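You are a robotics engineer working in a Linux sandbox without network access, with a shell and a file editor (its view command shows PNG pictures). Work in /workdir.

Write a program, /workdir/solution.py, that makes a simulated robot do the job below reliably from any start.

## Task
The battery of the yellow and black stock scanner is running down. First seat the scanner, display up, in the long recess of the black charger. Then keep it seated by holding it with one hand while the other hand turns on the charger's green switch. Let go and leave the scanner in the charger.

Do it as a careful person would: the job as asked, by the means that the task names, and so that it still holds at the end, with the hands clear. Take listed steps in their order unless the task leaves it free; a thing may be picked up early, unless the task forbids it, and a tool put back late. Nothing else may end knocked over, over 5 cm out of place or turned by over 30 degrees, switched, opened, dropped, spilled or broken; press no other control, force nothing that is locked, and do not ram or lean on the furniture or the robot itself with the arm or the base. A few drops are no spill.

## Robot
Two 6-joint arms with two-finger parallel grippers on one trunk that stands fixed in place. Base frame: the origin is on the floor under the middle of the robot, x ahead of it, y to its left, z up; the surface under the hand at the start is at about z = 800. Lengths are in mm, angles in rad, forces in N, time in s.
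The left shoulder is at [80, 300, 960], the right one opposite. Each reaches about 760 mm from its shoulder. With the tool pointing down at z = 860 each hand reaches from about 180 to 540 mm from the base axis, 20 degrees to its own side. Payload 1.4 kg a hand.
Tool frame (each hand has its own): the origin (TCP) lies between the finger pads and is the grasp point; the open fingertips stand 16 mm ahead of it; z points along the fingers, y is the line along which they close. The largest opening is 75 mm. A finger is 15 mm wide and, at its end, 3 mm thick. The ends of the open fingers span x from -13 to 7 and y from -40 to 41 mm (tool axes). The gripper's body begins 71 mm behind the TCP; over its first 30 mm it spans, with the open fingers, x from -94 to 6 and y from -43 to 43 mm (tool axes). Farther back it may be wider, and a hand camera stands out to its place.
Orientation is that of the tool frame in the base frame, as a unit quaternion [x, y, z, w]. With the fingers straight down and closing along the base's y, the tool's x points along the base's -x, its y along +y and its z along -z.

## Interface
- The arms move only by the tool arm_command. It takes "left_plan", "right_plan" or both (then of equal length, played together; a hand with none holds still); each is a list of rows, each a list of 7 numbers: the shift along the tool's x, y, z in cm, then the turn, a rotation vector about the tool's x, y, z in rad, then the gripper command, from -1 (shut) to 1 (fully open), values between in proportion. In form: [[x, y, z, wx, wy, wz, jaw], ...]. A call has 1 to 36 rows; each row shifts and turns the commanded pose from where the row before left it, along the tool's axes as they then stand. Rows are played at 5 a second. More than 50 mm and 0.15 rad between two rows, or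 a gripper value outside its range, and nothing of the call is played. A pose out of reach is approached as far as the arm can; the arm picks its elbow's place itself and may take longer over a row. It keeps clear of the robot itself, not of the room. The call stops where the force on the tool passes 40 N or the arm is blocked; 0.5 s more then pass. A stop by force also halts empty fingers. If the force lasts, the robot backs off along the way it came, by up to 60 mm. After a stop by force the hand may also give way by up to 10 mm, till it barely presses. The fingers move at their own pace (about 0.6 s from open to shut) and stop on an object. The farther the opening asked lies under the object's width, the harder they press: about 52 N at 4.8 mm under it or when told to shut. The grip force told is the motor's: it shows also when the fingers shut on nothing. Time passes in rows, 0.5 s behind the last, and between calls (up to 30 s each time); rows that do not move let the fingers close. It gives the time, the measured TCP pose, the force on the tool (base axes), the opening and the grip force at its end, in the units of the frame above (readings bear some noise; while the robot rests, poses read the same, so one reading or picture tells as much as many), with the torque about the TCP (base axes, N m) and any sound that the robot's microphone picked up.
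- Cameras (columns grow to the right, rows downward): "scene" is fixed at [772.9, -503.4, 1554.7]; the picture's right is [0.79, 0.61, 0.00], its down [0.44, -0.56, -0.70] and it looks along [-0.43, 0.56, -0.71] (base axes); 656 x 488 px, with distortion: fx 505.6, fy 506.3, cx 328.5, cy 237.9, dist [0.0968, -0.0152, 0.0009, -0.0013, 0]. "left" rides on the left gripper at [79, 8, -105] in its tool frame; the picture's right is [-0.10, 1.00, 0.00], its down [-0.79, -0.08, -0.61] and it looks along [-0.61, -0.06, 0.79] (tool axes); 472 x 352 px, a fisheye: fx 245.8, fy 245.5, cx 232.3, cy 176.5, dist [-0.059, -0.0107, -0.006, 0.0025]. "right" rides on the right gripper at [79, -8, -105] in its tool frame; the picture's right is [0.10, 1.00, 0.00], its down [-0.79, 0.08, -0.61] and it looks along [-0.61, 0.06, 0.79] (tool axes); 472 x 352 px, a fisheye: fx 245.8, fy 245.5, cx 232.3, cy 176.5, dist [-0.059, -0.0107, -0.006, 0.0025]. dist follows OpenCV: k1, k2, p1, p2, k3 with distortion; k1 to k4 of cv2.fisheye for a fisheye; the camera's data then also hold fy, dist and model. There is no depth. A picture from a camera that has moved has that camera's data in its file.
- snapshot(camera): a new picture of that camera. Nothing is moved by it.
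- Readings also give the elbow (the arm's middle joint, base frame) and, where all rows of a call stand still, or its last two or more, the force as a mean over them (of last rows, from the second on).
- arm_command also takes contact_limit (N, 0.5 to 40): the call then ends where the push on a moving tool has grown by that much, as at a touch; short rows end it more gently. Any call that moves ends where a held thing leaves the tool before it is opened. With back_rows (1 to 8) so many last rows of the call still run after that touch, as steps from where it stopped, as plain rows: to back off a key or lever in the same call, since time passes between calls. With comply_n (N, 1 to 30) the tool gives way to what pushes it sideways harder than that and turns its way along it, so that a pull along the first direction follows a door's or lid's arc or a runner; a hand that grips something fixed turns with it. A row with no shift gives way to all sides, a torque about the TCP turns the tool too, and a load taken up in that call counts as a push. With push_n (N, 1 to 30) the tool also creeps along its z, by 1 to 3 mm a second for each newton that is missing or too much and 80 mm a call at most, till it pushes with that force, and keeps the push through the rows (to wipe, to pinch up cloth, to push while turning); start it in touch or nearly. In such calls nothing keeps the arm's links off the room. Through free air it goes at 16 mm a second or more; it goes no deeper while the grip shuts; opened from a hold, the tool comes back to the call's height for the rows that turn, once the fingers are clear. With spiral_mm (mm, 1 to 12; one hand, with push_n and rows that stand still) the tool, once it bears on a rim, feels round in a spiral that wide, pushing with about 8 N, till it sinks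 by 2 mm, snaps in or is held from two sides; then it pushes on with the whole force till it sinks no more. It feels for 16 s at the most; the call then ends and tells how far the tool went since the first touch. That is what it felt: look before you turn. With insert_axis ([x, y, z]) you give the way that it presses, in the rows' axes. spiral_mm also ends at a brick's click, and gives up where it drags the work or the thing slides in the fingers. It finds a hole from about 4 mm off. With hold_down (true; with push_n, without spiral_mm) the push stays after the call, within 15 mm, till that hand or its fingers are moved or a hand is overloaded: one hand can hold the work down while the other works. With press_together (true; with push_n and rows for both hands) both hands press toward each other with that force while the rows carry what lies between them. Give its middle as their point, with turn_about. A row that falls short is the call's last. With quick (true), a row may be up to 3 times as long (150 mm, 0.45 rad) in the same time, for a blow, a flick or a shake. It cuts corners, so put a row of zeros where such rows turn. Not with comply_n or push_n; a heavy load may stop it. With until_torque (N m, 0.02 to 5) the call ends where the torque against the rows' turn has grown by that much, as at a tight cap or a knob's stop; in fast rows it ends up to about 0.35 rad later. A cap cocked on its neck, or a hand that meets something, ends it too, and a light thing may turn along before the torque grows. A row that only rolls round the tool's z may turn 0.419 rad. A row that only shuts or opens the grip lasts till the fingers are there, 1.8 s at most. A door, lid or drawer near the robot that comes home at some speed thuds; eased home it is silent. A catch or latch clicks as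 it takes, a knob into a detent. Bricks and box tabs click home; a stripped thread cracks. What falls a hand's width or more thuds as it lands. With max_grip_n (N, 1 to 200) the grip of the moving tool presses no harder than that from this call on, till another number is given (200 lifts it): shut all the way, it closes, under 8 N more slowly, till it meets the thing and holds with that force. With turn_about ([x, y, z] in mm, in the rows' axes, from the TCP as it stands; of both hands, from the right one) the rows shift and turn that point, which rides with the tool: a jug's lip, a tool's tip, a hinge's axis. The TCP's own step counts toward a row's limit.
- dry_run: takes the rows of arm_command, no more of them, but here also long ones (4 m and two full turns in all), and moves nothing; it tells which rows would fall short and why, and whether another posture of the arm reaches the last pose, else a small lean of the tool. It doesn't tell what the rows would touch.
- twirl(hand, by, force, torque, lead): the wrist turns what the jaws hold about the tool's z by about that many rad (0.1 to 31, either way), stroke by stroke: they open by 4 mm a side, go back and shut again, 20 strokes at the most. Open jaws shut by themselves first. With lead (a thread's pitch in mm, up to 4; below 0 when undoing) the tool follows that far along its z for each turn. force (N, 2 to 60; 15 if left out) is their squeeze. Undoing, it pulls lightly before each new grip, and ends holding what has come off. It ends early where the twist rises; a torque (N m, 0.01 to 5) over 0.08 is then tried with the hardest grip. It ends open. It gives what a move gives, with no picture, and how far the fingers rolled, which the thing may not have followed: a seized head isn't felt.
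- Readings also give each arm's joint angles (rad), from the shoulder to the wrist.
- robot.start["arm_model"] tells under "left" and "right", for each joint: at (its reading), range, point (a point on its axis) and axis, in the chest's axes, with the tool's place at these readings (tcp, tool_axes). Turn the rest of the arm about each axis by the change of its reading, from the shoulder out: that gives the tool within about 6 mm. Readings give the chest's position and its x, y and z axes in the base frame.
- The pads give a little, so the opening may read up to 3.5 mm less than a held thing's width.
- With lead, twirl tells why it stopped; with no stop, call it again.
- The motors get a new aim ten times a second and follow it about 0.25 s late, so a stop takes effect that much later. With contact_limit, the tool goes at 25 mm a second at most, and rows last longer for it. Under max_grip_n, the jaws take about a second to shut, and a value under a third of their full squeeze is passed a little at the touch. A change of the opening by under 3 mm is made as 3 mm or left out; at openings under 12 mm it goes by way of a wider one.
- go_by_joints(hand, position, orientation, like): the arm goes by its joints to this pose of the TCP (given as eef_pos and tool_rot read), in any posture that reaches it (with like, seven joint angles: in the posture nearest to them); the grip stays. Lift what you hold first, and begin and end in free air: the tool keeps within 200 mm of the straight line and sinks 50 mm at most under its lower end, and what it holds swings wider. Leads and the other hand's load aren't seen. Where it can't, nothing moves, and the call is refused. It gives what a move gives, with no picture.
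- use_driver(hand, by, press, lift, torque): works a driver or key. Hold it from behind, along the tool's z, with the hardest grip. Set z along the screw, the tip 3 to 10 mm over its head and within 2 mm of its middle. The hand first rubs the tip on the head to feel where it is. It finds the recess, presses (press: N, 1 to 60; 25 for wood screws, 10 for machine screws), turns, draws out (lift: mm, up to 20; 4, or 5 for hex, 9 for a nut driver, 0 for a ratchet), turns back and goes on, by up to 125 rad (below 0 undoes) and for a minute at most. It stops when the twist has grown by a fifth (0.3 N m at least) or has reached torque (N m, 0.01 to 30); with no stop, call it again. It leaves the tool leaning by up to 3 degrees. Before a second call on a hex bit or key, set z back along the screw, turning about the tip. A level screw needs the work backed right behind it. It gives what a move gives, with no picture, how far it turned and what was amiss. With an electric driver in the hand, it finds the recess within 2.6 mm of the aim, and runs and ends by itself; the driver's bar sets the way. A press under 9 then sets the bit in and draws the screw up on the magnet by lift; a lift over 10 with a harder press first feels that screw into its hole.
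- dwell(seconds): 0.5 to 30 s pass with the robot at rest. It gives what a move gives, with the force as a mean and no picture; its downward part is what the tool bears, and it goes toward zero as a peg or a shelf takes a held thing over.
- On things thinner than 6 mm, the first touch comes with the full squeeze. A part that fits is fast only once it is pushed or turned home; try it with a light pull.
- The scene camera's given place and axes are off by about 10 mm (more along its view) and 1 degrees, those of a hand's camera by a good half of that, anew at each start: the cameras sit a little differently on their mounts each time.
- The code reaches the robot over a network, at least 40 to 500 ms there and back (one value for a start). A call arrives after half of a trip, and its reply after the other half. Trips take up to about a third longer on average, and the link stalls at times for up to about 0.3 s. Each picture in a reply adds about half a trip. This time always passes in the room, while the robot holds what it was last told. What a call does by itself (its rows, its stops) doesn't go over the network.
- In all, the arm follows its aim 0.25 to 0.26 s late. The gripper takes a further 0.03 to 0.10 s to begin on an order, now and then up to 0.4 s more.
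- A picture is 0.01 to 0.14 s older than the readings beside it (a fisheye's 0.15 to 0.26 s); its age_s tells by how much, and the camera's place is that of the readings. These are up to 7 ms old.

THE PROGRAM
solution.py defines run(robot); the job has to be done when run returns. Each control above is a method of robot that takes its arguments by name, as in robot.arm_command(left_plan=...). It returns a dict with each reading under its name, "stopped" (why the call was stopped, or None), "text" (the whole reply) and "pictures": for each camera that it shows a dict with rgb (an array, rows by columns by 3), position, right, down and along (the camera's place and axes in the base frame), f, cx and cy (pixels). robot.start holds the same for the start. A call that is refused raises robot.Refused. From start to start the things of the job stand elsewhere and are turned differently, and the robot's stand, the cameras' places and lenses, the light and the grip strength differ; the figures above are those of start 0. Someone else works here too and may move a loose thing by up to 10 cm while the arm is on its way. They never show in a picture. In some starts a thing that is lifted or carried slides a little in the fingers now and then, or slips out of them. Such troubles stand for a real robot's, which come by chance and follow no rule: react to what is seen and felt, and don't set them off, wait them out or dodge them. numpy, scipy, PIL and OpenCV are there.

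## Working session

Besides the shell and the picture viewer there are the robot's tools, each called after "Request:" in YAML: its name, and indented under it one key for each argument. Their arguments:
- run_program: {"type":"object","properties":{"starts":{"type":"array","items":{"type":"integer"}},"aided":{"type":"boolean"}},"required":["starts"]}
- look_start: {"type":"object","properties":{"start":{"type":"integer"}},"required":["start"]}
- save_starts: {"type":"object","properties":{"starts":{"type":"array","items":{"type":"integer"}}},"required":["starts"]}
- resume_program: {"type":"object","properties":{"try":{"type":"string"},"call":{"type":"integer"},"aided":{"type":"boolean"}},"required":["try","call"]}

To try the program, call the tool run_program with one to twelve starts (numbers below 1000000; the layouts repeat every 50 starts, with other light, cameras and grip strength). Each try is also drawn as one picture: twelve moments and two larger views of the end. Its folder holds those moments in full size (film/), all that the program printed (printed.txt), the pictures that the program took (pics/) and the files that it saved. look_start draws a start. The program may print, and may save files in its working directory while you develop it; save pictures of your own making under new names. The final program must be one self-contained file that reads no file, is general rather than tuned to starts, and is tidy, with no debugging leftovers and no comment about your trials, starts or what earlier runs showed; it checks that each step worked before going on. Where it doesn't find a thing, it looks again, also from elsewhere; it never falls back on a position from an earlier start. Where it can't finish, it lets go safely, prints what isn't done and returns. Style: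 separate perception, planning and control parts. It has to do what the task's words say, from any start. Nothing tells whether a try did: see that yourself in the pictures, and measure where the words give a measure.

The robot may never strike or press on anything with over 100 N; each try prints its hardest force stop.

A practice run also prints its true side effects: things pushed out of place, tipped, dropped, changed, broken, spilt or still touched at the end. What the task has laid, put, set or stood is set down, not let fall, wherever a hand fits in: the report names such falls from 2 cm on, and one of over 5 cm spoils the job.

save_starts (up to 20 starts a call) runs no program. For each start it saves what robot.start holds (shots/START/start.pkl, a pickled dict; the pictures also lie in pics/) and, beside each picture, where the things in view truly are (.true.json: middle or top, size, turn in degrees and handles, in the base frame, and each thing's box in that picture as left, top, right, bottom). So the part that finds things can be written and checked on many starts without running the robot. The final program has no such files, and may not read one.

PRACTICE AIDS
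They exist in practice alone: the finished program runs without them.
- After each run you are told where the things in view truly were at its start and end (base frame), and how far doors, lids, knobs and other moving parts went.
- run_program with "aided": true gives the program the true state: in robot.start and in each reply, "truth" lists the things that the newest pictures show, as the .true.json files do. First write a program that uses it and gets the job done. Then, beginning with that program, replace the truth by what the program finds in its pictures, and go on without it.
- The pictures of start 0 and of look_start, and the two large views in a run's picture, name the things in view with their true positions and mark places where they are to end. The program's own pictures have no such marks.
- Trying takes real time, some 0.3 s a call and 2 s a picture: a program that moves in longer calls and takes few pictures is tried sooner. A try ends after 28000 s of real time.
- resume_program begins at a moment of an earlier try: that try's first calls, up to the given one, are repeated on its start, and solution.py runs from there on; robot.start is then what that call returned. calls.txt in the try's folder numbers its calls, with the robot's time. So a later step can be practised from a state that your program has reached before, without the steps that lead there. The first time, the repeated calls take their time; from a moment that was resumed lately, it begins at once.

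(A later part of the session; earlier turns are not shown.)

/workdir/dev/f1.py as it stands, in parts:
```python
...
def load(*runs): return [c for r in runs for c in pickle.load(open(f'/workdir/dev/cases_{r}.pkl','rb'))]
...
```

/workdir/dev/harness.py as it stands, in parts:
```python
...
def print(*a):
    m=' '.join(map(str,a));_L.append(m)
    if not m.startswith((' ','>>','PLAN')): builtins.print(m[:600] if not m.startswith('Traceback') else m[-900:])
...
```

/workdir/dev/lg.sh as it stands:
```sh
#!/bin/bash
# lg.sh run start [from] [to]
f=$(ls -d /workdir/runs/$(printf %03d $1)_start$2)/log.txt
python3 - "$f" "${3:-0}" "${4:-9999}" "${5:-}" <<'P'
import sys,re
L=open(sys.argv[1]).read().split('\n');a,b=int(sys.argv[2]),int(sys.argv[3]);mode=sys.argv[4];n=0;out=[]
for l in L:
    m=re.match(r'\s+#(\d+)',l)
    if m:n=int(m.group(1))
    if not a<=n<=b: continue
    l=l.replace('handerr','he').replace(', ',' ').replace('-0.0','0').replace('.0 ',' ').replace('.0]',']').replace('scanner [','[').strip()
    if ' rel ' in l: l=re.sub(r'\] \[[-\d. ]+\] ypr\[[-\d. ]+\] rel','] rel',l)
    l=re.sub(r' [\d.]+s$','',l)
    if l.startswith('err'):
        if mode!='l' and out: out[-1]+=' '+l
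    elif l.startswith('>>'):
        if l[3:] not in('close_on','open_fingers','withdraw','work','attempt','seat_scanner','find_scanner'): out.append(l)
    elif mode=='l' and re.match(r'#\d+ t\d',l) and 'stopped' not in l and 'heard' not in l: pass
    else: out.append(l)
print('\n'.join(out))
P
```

```bash
cd /workdir/dev && python3 - <<'P'
from c2 import *
log=pickle.load(open('/workdir/runs/011_start0/log.pkl','rb'))
for n in (63,66,67,68,69,73):
    name,k,r=log[n];print(n,r['t'],r['left_joint angles']);print((np.array(k['left_plan'])[-6:-2,:6]*[10,10,10,1000,1000,1000]).round(1).tolist())
print(log[67][2]['text'][:700])
P
./lg.sh 11 10 43 112 | cut -c1-150 | grep -v "look left charger"
```

```text
63 135.6 [0.782, 1.288, 0.0, 0.396, 0.682, 2.143, 0.557]
[[-5.1, 0.0, 6.8, 0.3, -0.7, 0.2], [-3.8, 0.0, 5.1, 0.2, -0.5, 0.2], [-2.4, 0.1, 3.2, 0.1, -0.3, 0.1], [-0.8, 0.1, 1.1, 0.0, -0.1, 0.0]]
66 139.2 [0.771, 1.258, 0.0, 0.496, 0.618, 2.142, 0.545]
[[-7.3, 2.3, -1.7, 2.9, -12.4, -7.6], [-0.5, 3.1, 2.7, -2.1, -3.9, -0.6]]
67 140.7 [0.771, 1.246, 0.0, 0.438, 0.649, 2.145, 0.552]
[[-7.7, -0.1, -3.6, -3.8, -12.6, -13.9]]
68 142.3 [0.771, 1.262, 0.0, 0.524, 0.586, 2.143, 0.543]
[[6.5, 0.4, 2.9, 2.9, 9.2, 8.7], [15.7, 2.7, 8.4, -8.9, 19.0, 17.2]]
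69 144.0 [0.77, 1.257, 0.0, 0.429, 0.661, 2.14, 0.55]
[[-10.3, -1.2, -6.1, 5.4, -8.8, -13.1], [-7.4, -0.7, -4.4, 3.1, -5.1, -6.7]]
73 148.8 [0.766, 1.309, 0.0, 0.37, 0.698, 2.131, 0.552]
[[-8.7, 0.0, -3.9, -0.6, -18.2, -4.2]]
t: 140.7
left_eef_pos: [581.2, -107.4, 891.8]
left_tool_rot: [-0.015, 0.889, -0.025, 0.457]
left_ft_force: [-0.2, 0.5, -1.8]
left_mean force: [-1.15, 1.43, -1.79]
left_ft_torque: [-0.02, 0.1, -0.05]
left_opening: 35.6
left_grasp_force: 51.5
left_joint angles: [0.771, 1.246, 0.0, 0.438, 0.649, 2.145, 0.552]
left_elbow: [254.1, 112.1, 1043.9]
right_eef_pos: [548.2, -266.0, 966.1]
right_tool_rot: [-0.576, 0.757, 0.187, 0.246]
right_ft_force: [0.3, -0.4, -0.1]
right_mean force: [-0.3, 0.17, 0.24]
right_ft_torque: [-0.01, 0.0, 0.0]
right_opening: 75.0
right_grasp_force: 0.1
right_joint angles: [-0.054, 0.843, 0.0, 0.712, 1.433, 0.958, -1.309]
right_elbow: [277.1, -312.1, 1136.0]
left joints allow
#43 t100 left 29r  pos[589.7 -45.9 869.5] F[-4.2 3.2 -2.6] op35.6 g59.4 q3 0.803 err [-1 0.9 1.6 0.5 -0.1 0.3] 2 stops
#45 look right [154/0.81 8/1.00 83/0.82] rel [-52.4 0.5 54.1] ypr[-0.5 -0.5 0.4] ERR [0.5 0.4 -0.9] tilt1 he[-6.7 -2.1 2.7 -0.5 -2.6 -1]
#46 t103 left 3r  pos[591.2 -47.2 861.6] F[-6.3 4.4 -3.1] op35.6 g60.3 q3 0.763 err [-1 -0.5 0.7 0 0.1 0.2]
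#48 look right [141/0.81 4/1.00 82/0.88] rel [-51 0.1 45.7] ypr[0.3 0 0.2] ERR [1 0 -0.3] tilt0 he[-6.4 -2 2.8 -0.5 -2.6 -1]
>> set_down
#49 t107 left 5r  pos[593.1 -45.3 852.1] F[0.4 -0.4 0.7] op35.6 g60 q3 0.798 err [0.9 1.6 0.1 0 -0.2 0.4]
#50 t109 left 5r  pos[591.7 -46.5 851.9] F[-5.3 3.8 1.7] op35.6 g59.7 q3 0.778 err [-0.5 0.4 -0.1 0.5 0.3 0]
#51 t110 left 3r  pos[591.4 -47.4 851.9] F[-1 0.7 0.5] op35.6 g60 q3 0.78 err [-0.3 -0.9 0 -0.1 0 -0.1]
#52 t112 left 3r  pos[591.2 -47.6 851.6] F[-4.7 3.2 0.3] op48.6 g0 q3 0.777
#53 look right [133/0.78 1/1.00 71/0.95] rel [-48.4 4.2 31.7] ypr[-1.1 4.8 0.2] ERR [1.2 2.1 -1.3] tilt6 he[-7.4 -0.9 1.9 -0.5 -2.8 -1.3]
#54 t116 left 12r  pos[561.7 -48.3 920.4] F[1.3 -0.5 -1.5] op48.6 g0 q3 0.794 err [0.1 -0.6 -5.2 0.2 0.4 0]
#55 look left [122/0.84 0/0.00 52/0.60] [123/0.85 0/0.00 52/0.60] rel [-48.6 1.3 33.1] ypr[0.4 5.4 0] ERR [1.1 -0.7 0] tilt6 he[-2.4 -9.2 5.1 0.3 -2.7
PLAN grip [-54 0 21] ypr[0 -65 0] open 64 place []
>> grasp
#56 t121 left 3r  pos[561.2 -48.5 920.8] F[0.7 -0.2 -1.9] op63.5 g0.1 q3 0.792
#57 t123 left 6r  pos[563.8 -46.2 914.1] F[4.5 -4.6 -1.1] op63.5 g0.1 q3 1.086 err [-1.5 -0.3 -4.9 0.1 0.5 0.2]
#58 look left [134/0.80 0/0.00 60/0.71] rel [-47.8 1.6 33.1] ypr[0.3 5.8 0.1] ERR [2 -0.5 0] tilt6 he[-2.8 -8.8 6.5 0.4 -2.7 -2.2]
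#59 t126 left 3r  pos[566.5 -45.9 917.1] F[-3.2 3.6 -1.4] op63.5 g0 q3 1.07 err [0.1 0.2 -0.9 0.5 0 -0.1]
#60 look left [123/0.81 0/0.00 54/0.66] rel [-48.4 1.9 33.1] ypr[0.3 6 0.1] ERR [1.5 -0.1 0] tilt6 he[-3.7 -10.8 7.2 0.2 -2.9 -2.3]
#61 t129 left 7r  pos[580.1 -45.1 894] F[-4.9 4.1 0.4] op63.5 g0.1 q3 1.059 err [-0.2 -0.6 5.1 0.1 -0.7 -0.2]
#62 t130 left 3r  pos[582.2 -45.6 890] F[-4.7 4.4 -0.8] op63.5 g0 q3 1.033 err [1.9 -1.1 1.1 0 -0.1 -0.3]
#63 look left [145/0.81 0/0.00 87/0.88] rel [-48.7 1.3 33.9] ypr[0.4 5.2 -0.1] ERR [0.9 -0.6 0.8] tilt6 he[-3.6 -11.2 7.6 0.5 -3 -2.6]
#64 t134 left 8r  pos[597.1 -45.4 854.5] F[-3.8 2.6 0.9] op63.5 g0 q3 1.021 err [2.1 -0.7 1.9 -0.1 -0.4 -0.3]
#65 t135 left 3r  pos[596.2 -46.2 854.2] F[-3.6 2.2 0.3] op63.5 g0 q3 1.023 err [1.2 -1.4 1.6 -0.5 -0.2 -0.2]
#66 t137 left 3r  pos[595.4 -45.1 851.6] F[-3.6 2.6 1.3] op63.5 g0 q3 1.018 err [0.4 -0.3 -0.9 0.2 -0.1 0.2]
#67 t138 left 3r  pos[595.4 -45.2 851.4] F[-4.7 2.9 0.1] op35.6 g60 q3 1.014
>> lift
#68 t141 left 7r  pos[595.1 -44.6 855.7] F[2.9 -2.1 -3.2] op35.6 g60.1 q3 0.998 err [-0.3 0.6 -6.8 0.5 0.1 -0.1]
#69 t142 left 4r  pos[595.1 -45.2 860.1] F[0.9 -0.2 -4.1] op35.6 g59.6 q3 0.984 err [-0.3 0 -2.4 0.3 0.3 -0.1]
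#71 look right [137/0.77 1/1.00 78/0.91] rel [-49.7 3.6 39.5] ypr[0.3 6.2 1.2] ERR [1.3 1.2 -0.6] tilt6 he[-6.8 -1.4 2.2 -0.5 -2.7 -1.2]
>> insert
>> hover
#72 t147 left 7r  pos[642.3 -46.4 870.5] F[-6 4.6 -0.3] op35.6 g59.7 q3 0.775 err [0.4 2 8.7 0.3 -0.2 0.3]
#73 t148 left 3r  pos[642.5 -50 862.3] F[2.6 -3.1 -0.4] op35.6 g59.9 q3 0.785 err [0.6 -1.5 0.5 -0.3 -0.5 -0.1]
#75 look right [136/0.78 7/0.88 60/0.88] rel [-0.5 1.4 46.9] ypr[-1.5 0.7 -0.4] ERR [1.8 2.5 -1.1] tilt2 he[-6.3 -2 2.7 -0.5 -2.6 -1.1]
#76 t153 left 8r  pos[594.2 -52.9 851.6] F[5.6 -4.7 -2.9] op35.6 g60.2 q3 1.138 err [1.1 -0.5 -6.6 0.4 0.1 0.1]
#77 t154 left 3r  pos[594.1 -52.6 859.6] F[4.8 -4.2 -4] op35.6 g60.1 q3 1.152 err [1 -0.2 1.4 -0.1 -0.1 -0.1]
#79 look right [141/0.81 0/0.00 81/0.90] rel [-49.6 -2.4 45.5] ypr[0.5 0.2 -0.5] ERR [0.5 0.8 -0.5] tilt1 he[-7 -1.6 2.4 -0.5 -2.7 -1.2]
>> set_down
#80 t158 left 6r  pos[593.7 -49.6 854] F[1.3 -2.4 -1.8] op35.6 g60.3 q3 1.182 err [0.1 0.3 4.2 -0.3 -0.1 0.4]
#81 t160 left 6r  pos[591.8 -49.4 848.8] F[-7 5.6 3.4] op35.6 g59.8 q3 1.196 err [-1.8 0.5 -0.9 0.4 0.3 -0.4]
#82 t162 left 3r  pos[590.9 -50.5 849.6] F[-1 -0.2 2.2] op35.6 g60.5 q3 1.197 err [-0.9 -1.1 0.8 0 -0.1 -0.2]
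#83 t163 left 3r  pos[591 -50.3 849.5] F[-2.1 2.2 0.9] op48.6 g0.1 q3 1.196
#84 look right [136/0.79 0/0.00 67/0.92] rel [-51 1.2 31.3] ypr[-1.3 5 0.1] ERR [1.5 3.1 -1.8] tilt6 he[-7.3 -0.6 1.6 -0.5 -2.8 -1.4]
#85 t168 left 13r  pos[555.7 -50.5 917.4] F[5.1 -3.5 -0.9] op48.6 g0.1 q3 1.292 err [-0.8 -0.5 -5.9 0.1 0.4 -0.3]
#86 look left [104/0.83 0/0.00 70/0.78] rel [-49.6 -2.1 33.5] ypr[-0.1 5.2 0] ERR [3 -0.1 0.4] tilt6 he[-5 -8.6 7.4 0.5 -2.9 -2.3]
PLAN grip [-54 0 21] ypr[0 -65 0] open 64 place []
>> grasp
#87 t172 left 3r  pos[555.1 -50.3 917.6] F[4.7 -3.8 -0.7] op63.5 g0.1 q3 1.293
#88 t174 left 5r  pos[564.4 -50.5 916.7] F[-5 5 -0.5] op63.5 g0.1 q3 1.087 err [-1.5 0.1 -0.5 0.2 -0.2 -0.1]
#89 look left [111/0.78 0/0.00 58/0.69] rel [-51 -1.8 33.2] ypr[-0.2 5.9 0.3] ERR [1.9 0.1 0.2] tilt6 he[-4.1 -11.4 7.3 0.3 -3 -2.5]
#90 t176 left 3r  pos[566.3 -47.9 918.8] F[-5.4 3.5 0] op63.5 g0.1 q3 1.047 err [0.4 -0.6 1.5 -0.3 0 0.2]
#91 look left [108/0.80 0/0.00 63/0.66] rel [-50.5 -1.9 33.1] ypr[-0.2 5.8 0.1] ERR [2.3 0 0] tilt6 he[-3.8 -11.3 7.1 0.3 -3 -2.4]
#92 t179 left 7r  pos[578.5 -48.4 890.5] F[-3.2 1.3 0.3] op63.5 g0.1 q3 1.04 err [0.1 -1 1.8 -0.1 0.1 -0.1]
#93 look left [140/0.83 0/0.00 84/0.86] rel [-51.5 -2.4 34.1] ypr[-0.2 5.3 -0.1] ERR [1.2 -0.4 1] tilt6 he[-3.6 -11.2 7.5 0.4 -3 -2.6]
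#94 t183 left 9r  pos[593.1 -50 853.6] F[-4.4 4 0.6] op63.5 g0 q3 1.012 err [0.8 -2 0.6 -0.2 0.2 -0.1]
#95 t185 left 3r  pos[594.8 -48.9 852.3] F[1.7 -2.7 -0.6] op63.5 g0.1 q3 1.031 err [2.5 -0.9 -0.7 -0.4 -0.5 -0.1]
#96 t186 left 3r  pos[592.9 -49.3 851.8] F[-1.5 0.6 -1.6] op63.5 g0.1 q3 1.03 err [0.6 -1.3 -1.2 -0.3 -0.2 0]
#97 t188 left 3r  pos[592.5 -49.3 852.4] F[-2.2 3.5 -0.2] op35.6 g60.3 q3 1.021
>> lift
#98 t190 left 6r  pos[592.8 -47.2 855] F[0.5 -0.1 -5.5] op35.6 g60.3 q3 1.012 err [0.3 2.1 -8.3 0.6 0.2 0.1]
#99 t192 left 4r  pos[592.4 -49.1 865.8] F[4.9 -3.4 -4.1] op35.6 g60.5 q3 0.997 err [-0.1 0.2 2.5 0.1 0.1 -0.2]
#101 look right [141/0.79 2/1.00 81/0.90] rel [-53.4 -1.1 45.7] ypr[-0.5 6.3 0.5] ERR [0.6 0.7 -0.4] tilt6 he[-6.7 -2.2 2.6 -0.5 -2.8 -1.2]
>> insert
>> hover
#102 t196 left 6r  pos[593.4 -47.3 861] F[5.8 -5.2 -2.9] op35.6 g59.9 q3 1.168 err [0.2 1 1.4 0.3 0.1 0.1]
#104 look right [141/0.78 0/0.00 85/0.94] rel [-50.5 2.6 47.1] ypr[0.5 0.3 0.3] ERR [0.6 0.5 0.1] tilt0 he[-6.7 -2 2.7 -0.6 -2.8 -1.1]
#105 t201 left 8r  pos[644.1 -50.7 870.5] F[-6 3.2 -1.2] op35.6 g59.7 q3 0.778 err [0.5 -0.8 10.1 -0.4 -0.6 0]
#106 t202 left 3r  pos[643.8 -50.4 859.4] F[-7.4 5.4 -1.1] op35.6 g60.1 q3 0.777 err [0.3 -0.5 -1 0 -0.2 -0.2]
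#108 look right [136/0.80 7/0.78 60/0.87] rel [-2.7 -3.9 48.3] ypr[-2.1 -1.4 -0.3] ERR [-1.2 -1.8 0.3] tilt0 he[-7.2 -2.5 3.1 -0.5 -2.8 -1.3]
#109 t206 left 5r  pos[648.7 -49.7 860.2] F[6.6 -4.4 -1.6] op35.6 g59.6 q3 0.609 err [1.8 -1.4 2.8 -0.1 -0.3 -0.1]
#110 t208 left 3r  pos[647.4 -47.7 856.6] F[0.4 -0.6 -1.9] op35.6 g60.2 q3 0.632 err [0.5 0.6 -0.7 -0.1 0.1 0.1]
#112 look right [136/0.80 8/0.80 59/0.88] rel [2.1 4.4 41.8] ypr[0.6 0.7 0.4] ERR [1.3 1.3 -0.2] tilt1 he[-6.9 -2.6 2.9 -0.5 -2.8 -1.2]
```

```bash
cd /workdir/dev; wc -l src/*.py; cat src/e_control.py
```

```text
  238 src/a_geometry.py
  249 src/b_perception.py
   99 src/c_sight.py
  261 src/d_planning.py
  458 src/e_control.py
 1305 total
# ======================================================================================
# Control
# ======================================================================================

# A force that the hand exerts (N, base axes) at a point (tool frame).
Load = namedtuple('Load', 'force point')
NO_LOAD = Load((0, 0, 0), (0, 0, 0))
SCANNER_WEIGHT, SCANNER_MIDDLE = 2.0, (15, 0, 17)


class Hand:
    """One arm with its gripper. Poses are true poses: the known error of the readings is taken out.

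    The joints are soft, so their aim is set ahead of the wanted angles: by what the load bends them,
    by what friction holds them back (the drag), and by the rest that the readings have shown (the strain).
    """

    STIFFNESS = 1000 * np.array([80, 80, 80, 10, 10, 10])
    MOST_DRAG = 0.001 * np.array([2.5, 10, 7, 5, 5, 4])

    def __init__(self, robot, readings, name):
        self.robot, self.readings, self.name = robot, readings, name
        self.side = 1 if name == 'left' else -1
        self.linkage = Linkage(readings, name)
        self.jaw, self.heard_click = 1.0, False
        self.aim, self.load, self.drag, self.strain = self.reading, NO_LOAD, np.zeros(6), np.zeros(6)
        self.error = np.zeros(6)  # in axes that swing with the shoulder
        self.spread = doubt(6, 6, 3.5, 3.5)
        self.mount = true_mount(readings['pictures'][name], self.reading, self.side, self.opening)

    @property
    def reading(self):
        rotation = Rotation.from_quat(self.readings[f'{self.name}_tool_rot'])
        return pose(rotation.as_matrix(), self.readings[f'{self.name}_eef_pos'])

    @property
    def pose(self):
        return nudge(self.reading, self._offset(self.reading))

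    @property
    def joints(self):
        return np.array(self.readings[f'{self.name}_joint angles'])[Linkage.JOINTS]

    @property
    def opening(self):
        return max(0, round(self.readings[f'{self.name}_opening']))

    @property
    def parts(self):
        return hand_parts(self.side, self.opening)

    def bodies(self):
        rods = [Part(np.vstack([a + radius * BALL, b + radius * BALL]))
                for a, b, radius in self.linkage.links(self.joints)]
        return [Body(self.parts, self.pose), Body(rods, np.eye(4))]

    def _swing(self, T):
        return np.kron(np.eye(2), turn('z', bearing(T[:3, 3] - self.linkage.points[0]))[:3, :3])

    def _offset(self, T):
        """The step from the reading to the true pose near T. The arm droops as it reaches out."""
        reach = norm((T[:3, 3] - self.linkage.points[0])[:2])
        return self._swing(T) @ (self.error + (0, 0, -0.04 * max(reach - 330, 0), 0, 0, 0))

    def reading_at(self, T):
        return nudge(T, -self._offset(T))

    def reaches(self, T, spare=1):
        return self.linkage.solve(self.reading_at(T), spare=spare) is not None

    def seen_at(self, T):
        self.error = self.error + self._swing(T).T @ gap(T, self.pose)
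        self.spread = doubt(6, 6, 1.5, 1.5)

    def _angles(self, T, near):
        """The joint angles at which the readings would give T."""
        joints = self.linkage.solve(T, near, spare=0)
        if joints is None:
            raise Trouble(f'a pose is out of reach of the {self.name} hand')
        return joints

    def _bend(self, joints, load):
        return self.linkage.torques(joints, load) / self.STIFFNESS

    def _play(self, aims):
        """Pass through the aims, one a row; returns why the arm was stopped, or None."""
        for first in range(0, len(aims), 36):
            batch = aims[first:first + 36]
            steps = [gap(inv(a) @ b, np.eye(4)) for a, b in zip([self.aim] + batch, batch)]
            plan = [[*map(float, step / (10, 10, 10, 1, 1, 1)), self.jaw] for step in steps]
            try:
                reply = self.robot.arm_command(**{f'{self.name}_plan': plan})
            except self.robot.Refused as refusal:
                return f'refused: {refusal}'
            self.readings.update(reply)
            self.heard_click = 'click' in str(reply.get('heard'))
            fell_short = any('out of reach' in key for key in reply)
            if reply['stopped'] or fell_short:
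                self.aim = self.reading
                return reply['stopped'] or 'out of reach'
            self.aim = batch[-1]
        return None

    def _path(self, stops, pace):
        """Readings and joint angles along straight lines through the poses, easing in and out of each."""
        here = self.reading
        joints = self._angles(here, self.joints)
        for stop in stops:
            start, whole = here, gap(self.reading_at(stop), here)
            swing = np.abs(self._angles(self.reading_at(stop), joints) - joints).max()
            count = max(int(np.ceil(1.5 * max(norm(whole[:3]), 220 * norm(whole[3:]), 150 * swing) / pace)), 1)
            for share in np.linspace(0, 1, count + 1)[1:]:
                here = nudge(start, whole * share ** 2 * (3 - 2 * share))
                joints = self._angles(here, joints)
                yield here, joints

    def move(self, stops, pace=22, load=None, slack=False):
        """Go through the poses at up to `pace` mm a row; returns why the arm was stopped, or None.

        On the way the hand takes up the new `load`, and with `slack` it gives up its strain.
        """
        load, before = load or self.load, self._angles(self.reading, self.joints)
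        strain = self._angles(self.aim, before) - before - self._bend(before, self.load) - self.drag
        path, aims, last, drag = list(self._path(stops, pace)), [self.aim], before, self.drag
        for k, (T, joints) in enumerate(path, 1):
            share = k / len(path)
            drag, last = np.clip(drag + 4 * (joints - last), -self.MOST_DRAG, self.MOST_DRAG), joints
            lead = (drag + (1 - share) * self._bend(joints, self.load) + share * self._bend(joints, load)
                    + strain * (1 - share * slack))
            ahead = gap(self.linkage.forward(joints + lead)[0], self.linkage.forward(joints)[0])
            aims += line(aims[-1], nudge(T, ahead), max(1.5 * pace, 12), 8)
        stopped = self._play(aims[1:] + aims[-1:] * 2)
        overrun = self._angles(self.reading, self.joints) - last
        self.load, self.drag = load, np.clip(drag - overrun, -self.MOST_DRAG, self.MOST_DRAG)
        return stopped

    def go(self, stops, pace=22, within=None, load=None, slack=False):
        """Move and, if asked, make up for what is missing till the hand is within so many mm."""
        stopped = self.move(stops, pace, load, slack)
        for _ in range(3 if within else 0):
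            far, turned = apart(self.pose, stops[-1])
            if stopped or (far < within and turned < within / 2):
                break
            stopped = self.move(stops[-1:], pace)
        if stopped:
            raise Trouble(f'the {self.name} hand was stopped: {stopped}')

    def exert(self, load):
        self.go([self.pose], 6, load=load, slack=True)

    def set_fingers(self, opening):
        self.jaw = opening / 37.5 - 1
        self._play([self.aim] * 3)


class Job:
    """The steps of the job."""

    VANTAGES = [shift(330, 130, 1020) @ pointing(-25, 35), shift(330, 160, 1030) @ pointing(30, 36),
                shift(280, 70, 980) @ pointing(-20, 18), shift(400, 60, 1000) @ pointing(-10, 35),
                shift(280, 220, 980) @ pointing(20, 18)]

    def __init__(self, robot):
        readings = dict(robot.start)
        self.left, self.right = Hand(robot, readings, 'left'), Hand(robot, readings, 'right')
        self.sight = Sight(robot, {'left': self.left, 'right': self.right})
        self.things = self.sight.things
        self.held = None  # the scanner's pose in the left tool's frame while it is gripped
        self.seated = self.switched = False

    def planner(self, hand):
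        other = self.right if hand is self.left else self.left
        carrying = hand is self.left and self.held is not None
        bodies = [body for name, body in self.things.items() if not (carrying and name == 'scanner')]
        return Planner(hand, bodies + other.bodies(), hand.opening, self.held if carrying else None, spare=0.5)

    def travel(self, hand, goals):
        """Take an empty hand to the first of the goals to which there is a free way; returns whether there is."""
        planner = self.planner(hand)
        way = next(filter(None, (planner.route(hand.pose, goal) for goal in goals if hand.reaches(goal))), None)
        if way and apart(way[-1], hand.pose)[0] > 20:
            hand.go(way, slack=True)
        return bool(way)

    # Looking

    def tour(self):
        """Take the left hand to one vantage after another, pausing at each."""
        return (vantage for vantage in self.VANTAGES if self.travel(self.left, [vantage, raised(vantage, 40)]))

    def survey(self):
        """Find the charger, then the gauge."""
        self.left.go([shift(-20, -40, 60) @ self.left.pose])
        for _ in self.tour():
            if 'charger' not in self.things:
                self.sight.locate('scene', 'charger')
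                seen = self.things.pop('charger', None)
                guesses = [Body(seen.parts, seen.T, doubt(20, 0, 0, 0.7))] if seen else []
                if self.sight.locate('left', 'charger', guesses):
                    self.things['charger'].spread = KNOWN
            elif self.sight.locate('left', 'gauge') or self.sight.locate('scene', 'gauge'):
                self.things['gauge'].spread = doubt(3, 0, 0, 1)
                break
        if 'charger' not in self.things:
            raise Trouble('the charger was not found')

    def watch(self):
        """Bring the right hand to where its camera sees the charger and the bench before it."""
        charger = self.things['charger'].T
        if not self.travel(self.right, [charger @ shift(x, -160, 160) @ pointing(heading, 36)
                                        for x, heading in ((-85, 75), (-110, 68), (-130, 65), (-160, 55))]):
            raise Trouble('the right hand finds no place to watch from')

    def look_for_scanner(self, camera):
        guesses = []
        if 'scanner' in self.things:
            last = self.things['scanner'].T
            guesses = [resting('scanner', last, self.things)]
            if guesses[0].spread is LOOSE:
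                guesses.insert(0, Body(SCANNER.parts, last, LOOSE))
        return self.sight.locate(camera, 'scanner', guesses)

    def find_scanner(self, cameras):
        for _ in itertools.chain([None], self.tour()):
            if any(self.look_for_scanner(camera) for camera in cameras):
                self.seated = is_seated(self.things)
                return
        raise Trouble('the scanner was not found')

    def track(self):
        """Measure how the scanner lies in the fingers; returns whether it was seen.

        Where the left camera sees the charger, that fixes the pads, and the scanner can only have slid along them.
        """
        guess = Body(SCANNER.parts, self.left.pose @ self.held, LOOSE)
        if self.sight.locate('left', 'charger', [self.things['charger']], False, masked=[guess]):
            guess = between_pads(self.left.pose, self.held)
        self.things['scanner'] = guess
        seen = any(self.sight.locate(camera, 'scanner', [guess], False) for camera in ('right', 'left', 'scene'))
        self.held = inv(self.left.pose) @ self.things['scanner'].T
        self.seated = seen and is_seated(self.things)
        return seen

    def read_lever(self):
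        """The lever's lean as a camera sees it, or None."""
        charger = self.things['charger'].T
        for camera in ('right', 'scene', 'left'):
            view = self.sight.locate(camera, 'charger', [Body(charger_parts(None), charger)], False)
            angle = view and lever_angle(view, charger)
            if angle is not None:
                self.things['charger'].parts = charger_parts(np.sign(angle) * LEVER_THROW)
                return angle
        self.things['charger'].parts = CHARGER.parts
        return None

    # The left hand

    def bearing_up(self, newtons):
        """The load with which the hand pulls the held scanner up or, below zero, pushes it down."""
        return Load((0, 0, newtons), apply(self.held, SCANNER_MIDDLE))

    def close_on(self, width):
        self.left.set_fingers(0)
        if not -3.5 < self.left.opening - width < 7:
            raise Trouble('the fingers did not close on the scanner')
        self.held = inv(self.left.pose) @ self.things['scanner'].T

    def grasp(self, move):
        """Come down on the scanner in stages, looking before each, and grip it."""
        self.left.set_fingers(move.opening)
        self.left.go(move.way_there, slack=True)
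        planned = self.things['scanner'].T
        for height, within in ((HOVER, 4), (36, 3), (0, 2)):
            if not any(self.look_for_scanner(camera) for camera in ('left', 'right')):
                raise Trouble('the scanner is no longer under the hand')
            far, turned = apart(self.things['scanner'].T, planned)
            if far > 20 or turned > 10:
                raise Trouble('the scanner has moved')
            self.left.go([backed(self.things['scanner'].T @ move.grip, height)], 10, within)
        self.close_on(move.width)

    def lift(self):
        self.seated = False
        scanner = self.things['scanner'].T
        height = over(scanner)[2, 3] - scanner[2, 3] if is_over_charger(self.things) else CARRY
        self.left.go([raised(self.left.pose, height)], 8, 6, self.bearing_up(SCANNER_WEIGHT))
        self.track()

    def carry(self, goals, within):
        """Take the scanner, without lifting it any higher, to the first goal with a free way; returns that."""
        planner = self.planner(self.left)
        for margin, goal in itertools.product((15, 8, 3), goals):
            way = planner.route(self.left.pose, goal @ inv(self.held), True, margin)
            if way:
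                self.left.go(way, 16, within)
                return goal
        raise Trouble('there is no free way for the scanner')

    def set_down(self, goal):
        """Lower the scanner till it touches, then let its support take the weight."""
        self.left.go([goal @ inv(self.held)], 6)
        self.left.go([goal @ inv(self.held)], 6, load=self.bearing_up(-0.5))

    def press_home(self):
        """Slide the scanner toward its seat under a light push till it has sunk in."""
        seat = seat_of(self.things['charger'].T)
        for _ in range(4):
            if not self.track() or self.seated:
                return
            miss = gap(seat, self.things['scanner'].T)
            goal = nudge(self.things['scanner'].T, miss * (1.5, 1.5, 0.5, 0.5, 0.5, 1))
            self.left.go([goal @ inv(self.held)], 4, load=self.bearing_up(-1))

    def open_fingers(self):
        """Take the push off the scanner and open just enough to free it."""
        if self.held is not None:
            self.left.exert(NO_LOAD)
            self.things['scanner'].T, self.held = self.left.pose @ self.held, None
        self.left.set_fingers(min(max(self.left.opening + 13, 48), 75))

    def withdraw(self):
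        goals = [backed(self.left.pose, height) for height in range(HOVER + 10, 0, -5)]
        goal = next((goal for goal in goals if self.left.reaches(goal, spare=0.6)), self.left.pose)
        self.left.go([goal], 12, load=NO_LOAD, slack=True)

    def hover(self, aim, tolerance, passes):
        """Bring the scanner, by sight, within so many mm of the pose that `aim` gives; returns whether it is."""
        for count in range(passes):
            goal = self.carry([aim()], tolerance)
            seen = self.track()
            far, turned = apart(self.things['scanner'].T, goal)
            if seen and max(far, 2 * turned) < tolerance * (1 + 0.2 * count):
                return True
        return False

    def berth(self):
        """The seat or, if the hand does not reach that with its grip, a pose half way in."""
        for berth in berths_of(self.things['charger'].T):
            if elbow_bend(self.left, self.things, berth, inv(self.held)):
                return berth
        raise Trouble('the recess is out of reach with this grip')

    def insert(self):
        if not is_over_charger(self.things):
            self.hover(lambda: gate_of(self.things['charger'].T), 6, 3)
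        if not self.hover(lambda: over(self.berth()), 2.5, 7):
            raise Trouble('the scanner cannot be brought over the recess')
        berth = self.berth()
        self.set_down(berth)
        if apart(berth, seat_of(self.things['charger'].T))[0] < 1:
            self.press_home()

    def seat_scanner(self):
        """Bring the scanner into the recess, if need be by way of other places, and hold it down there."""
        for _ in range(5):
            self.find_scanner(('left', 'right', 'scene'))
            if self.seated and self.switched:
                return
            move = plan_move(self.left, self.right.bodies(), self.things)
            self.grasp(move)
            if move.places:
                self.lift()
                self.set_down(raised(self.carry([raised(place, CARRY) for place in move.places], 6), -CARRY))
            elif not is_seated(self.things):
                self.lift()
                self.insert()
            self.open_fingers()  # so that it settles flat
            if not move.places and self.look_for_scanner('right') and is_seated(self.things):
                self.close_on(move.width)
                self.left.exert(self.bearing_up(-2))
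                return
            self.withdraw()
        raise Trouble('the scanner does not go into the recess')

    # The right hand

    def push_lever(self):
        """Push the lever over with the shut fingertips; returns whether it clicked."""
        pivot = self.things['charger'].T @ shift(*LEVER_PIVOT)
        attitude = pointing(50, 50) @ turn('z', 90) @ shift(4.8, -2.9, -16)

        def tip_at(x, y=0, z=0):
            return pivot @ shift(x, 4 + y, 18 + z) @ attitude

        self.right.set_fingers(0)
        if not self.travel(self.right, [tip_at(-45, -25, 25)]):
            raise Trouble('the right hand finds no way to the switch')
        for stop in (tip_at(-35, -5, 5), tip_at(-26), tip_at(-26)):
            self.sight.locate('right', 'charger', [self.things['charger']], False)
            self.right.go([stop], 10, within=1.5)
        clicked = False
        for _ in range(10):
            tip = (inv(pivot) @ self.right.pose @ inv(attitude))[0, 3]
            if tip > 0 or clicked or self.right.move([tip_at(min(tip + 12, 5))], 4):
                break
            clicked = self.right.heard_click
        self.right.go([self.right.pose @ shift(z=-4)], 8, slack=True)
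        self.right.go([self.right.pose @ shift(z=-46)], 8)
        return clicked

    def switch_on(self):
        for _ in range(3):
            if not (self.track() and self.seated):
                raise Trouble('the held scanner is not seated')
            clicked = self.push_lever()
            self.watch()
            angle = self.read_lever()
            self.switched = clicked if angle is None else angle > LEVER_THROW / 2
            if self.switched:
                return
        raise Trouble('the switch does not go over')

    # The whole job

    def let_go(self):
        """Free the left hand, after lowering onto what is below any scanner that it still holds."""
        if self.held is not None and self.left.opening > HANDLE_WIDTH / 2:
            planner, start = self.planner(self.left), self.left.pose
            depth = next((d for d in range(0, 100, 2) if planner.check(raised(start, -d))[1] < 1), 0)
            if depth:
                self.left.move([raised(start, -depth)], 5)
        self.open_fingers()
        if self.left.pose[2, 3] < BENCH + 2 * HOVER - 30:
            self.withdraw()

    def attempt(self):
        self.watch()
        self.seat_scanner()
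        if not self.switched:
            self.switch_on()
        self.let_go()
        self.travel(self.left, self.VANTAGES)
        self.find_scanner(('right', 'left', 'scene'))
        if not self.seated:
            raise Trouble('the scanner has left its seat')

    def work(self):
        """Do the job. After a mishap, let go and go on from how the things then lie."""
        self.survey()
        for left_over in reversed(range(8)):
            try:
                return self.attempt()
            except Trouble:
                self.let_go()
                if not left_over:
                    raise


def run(robot):
    job = Job(robot)
    try:
        job.work()
    except Trouble as trouble:
        undone = [step for step, done in (('seating the scanner', job.seated), ('switching on', job.switched))
                  if not done]
        print(f'Not done: {" and ".join(undone) or "the last check"}, because {trouble}.')
    else:
        print('Done: the scanner is seated and the charger is on.')
```

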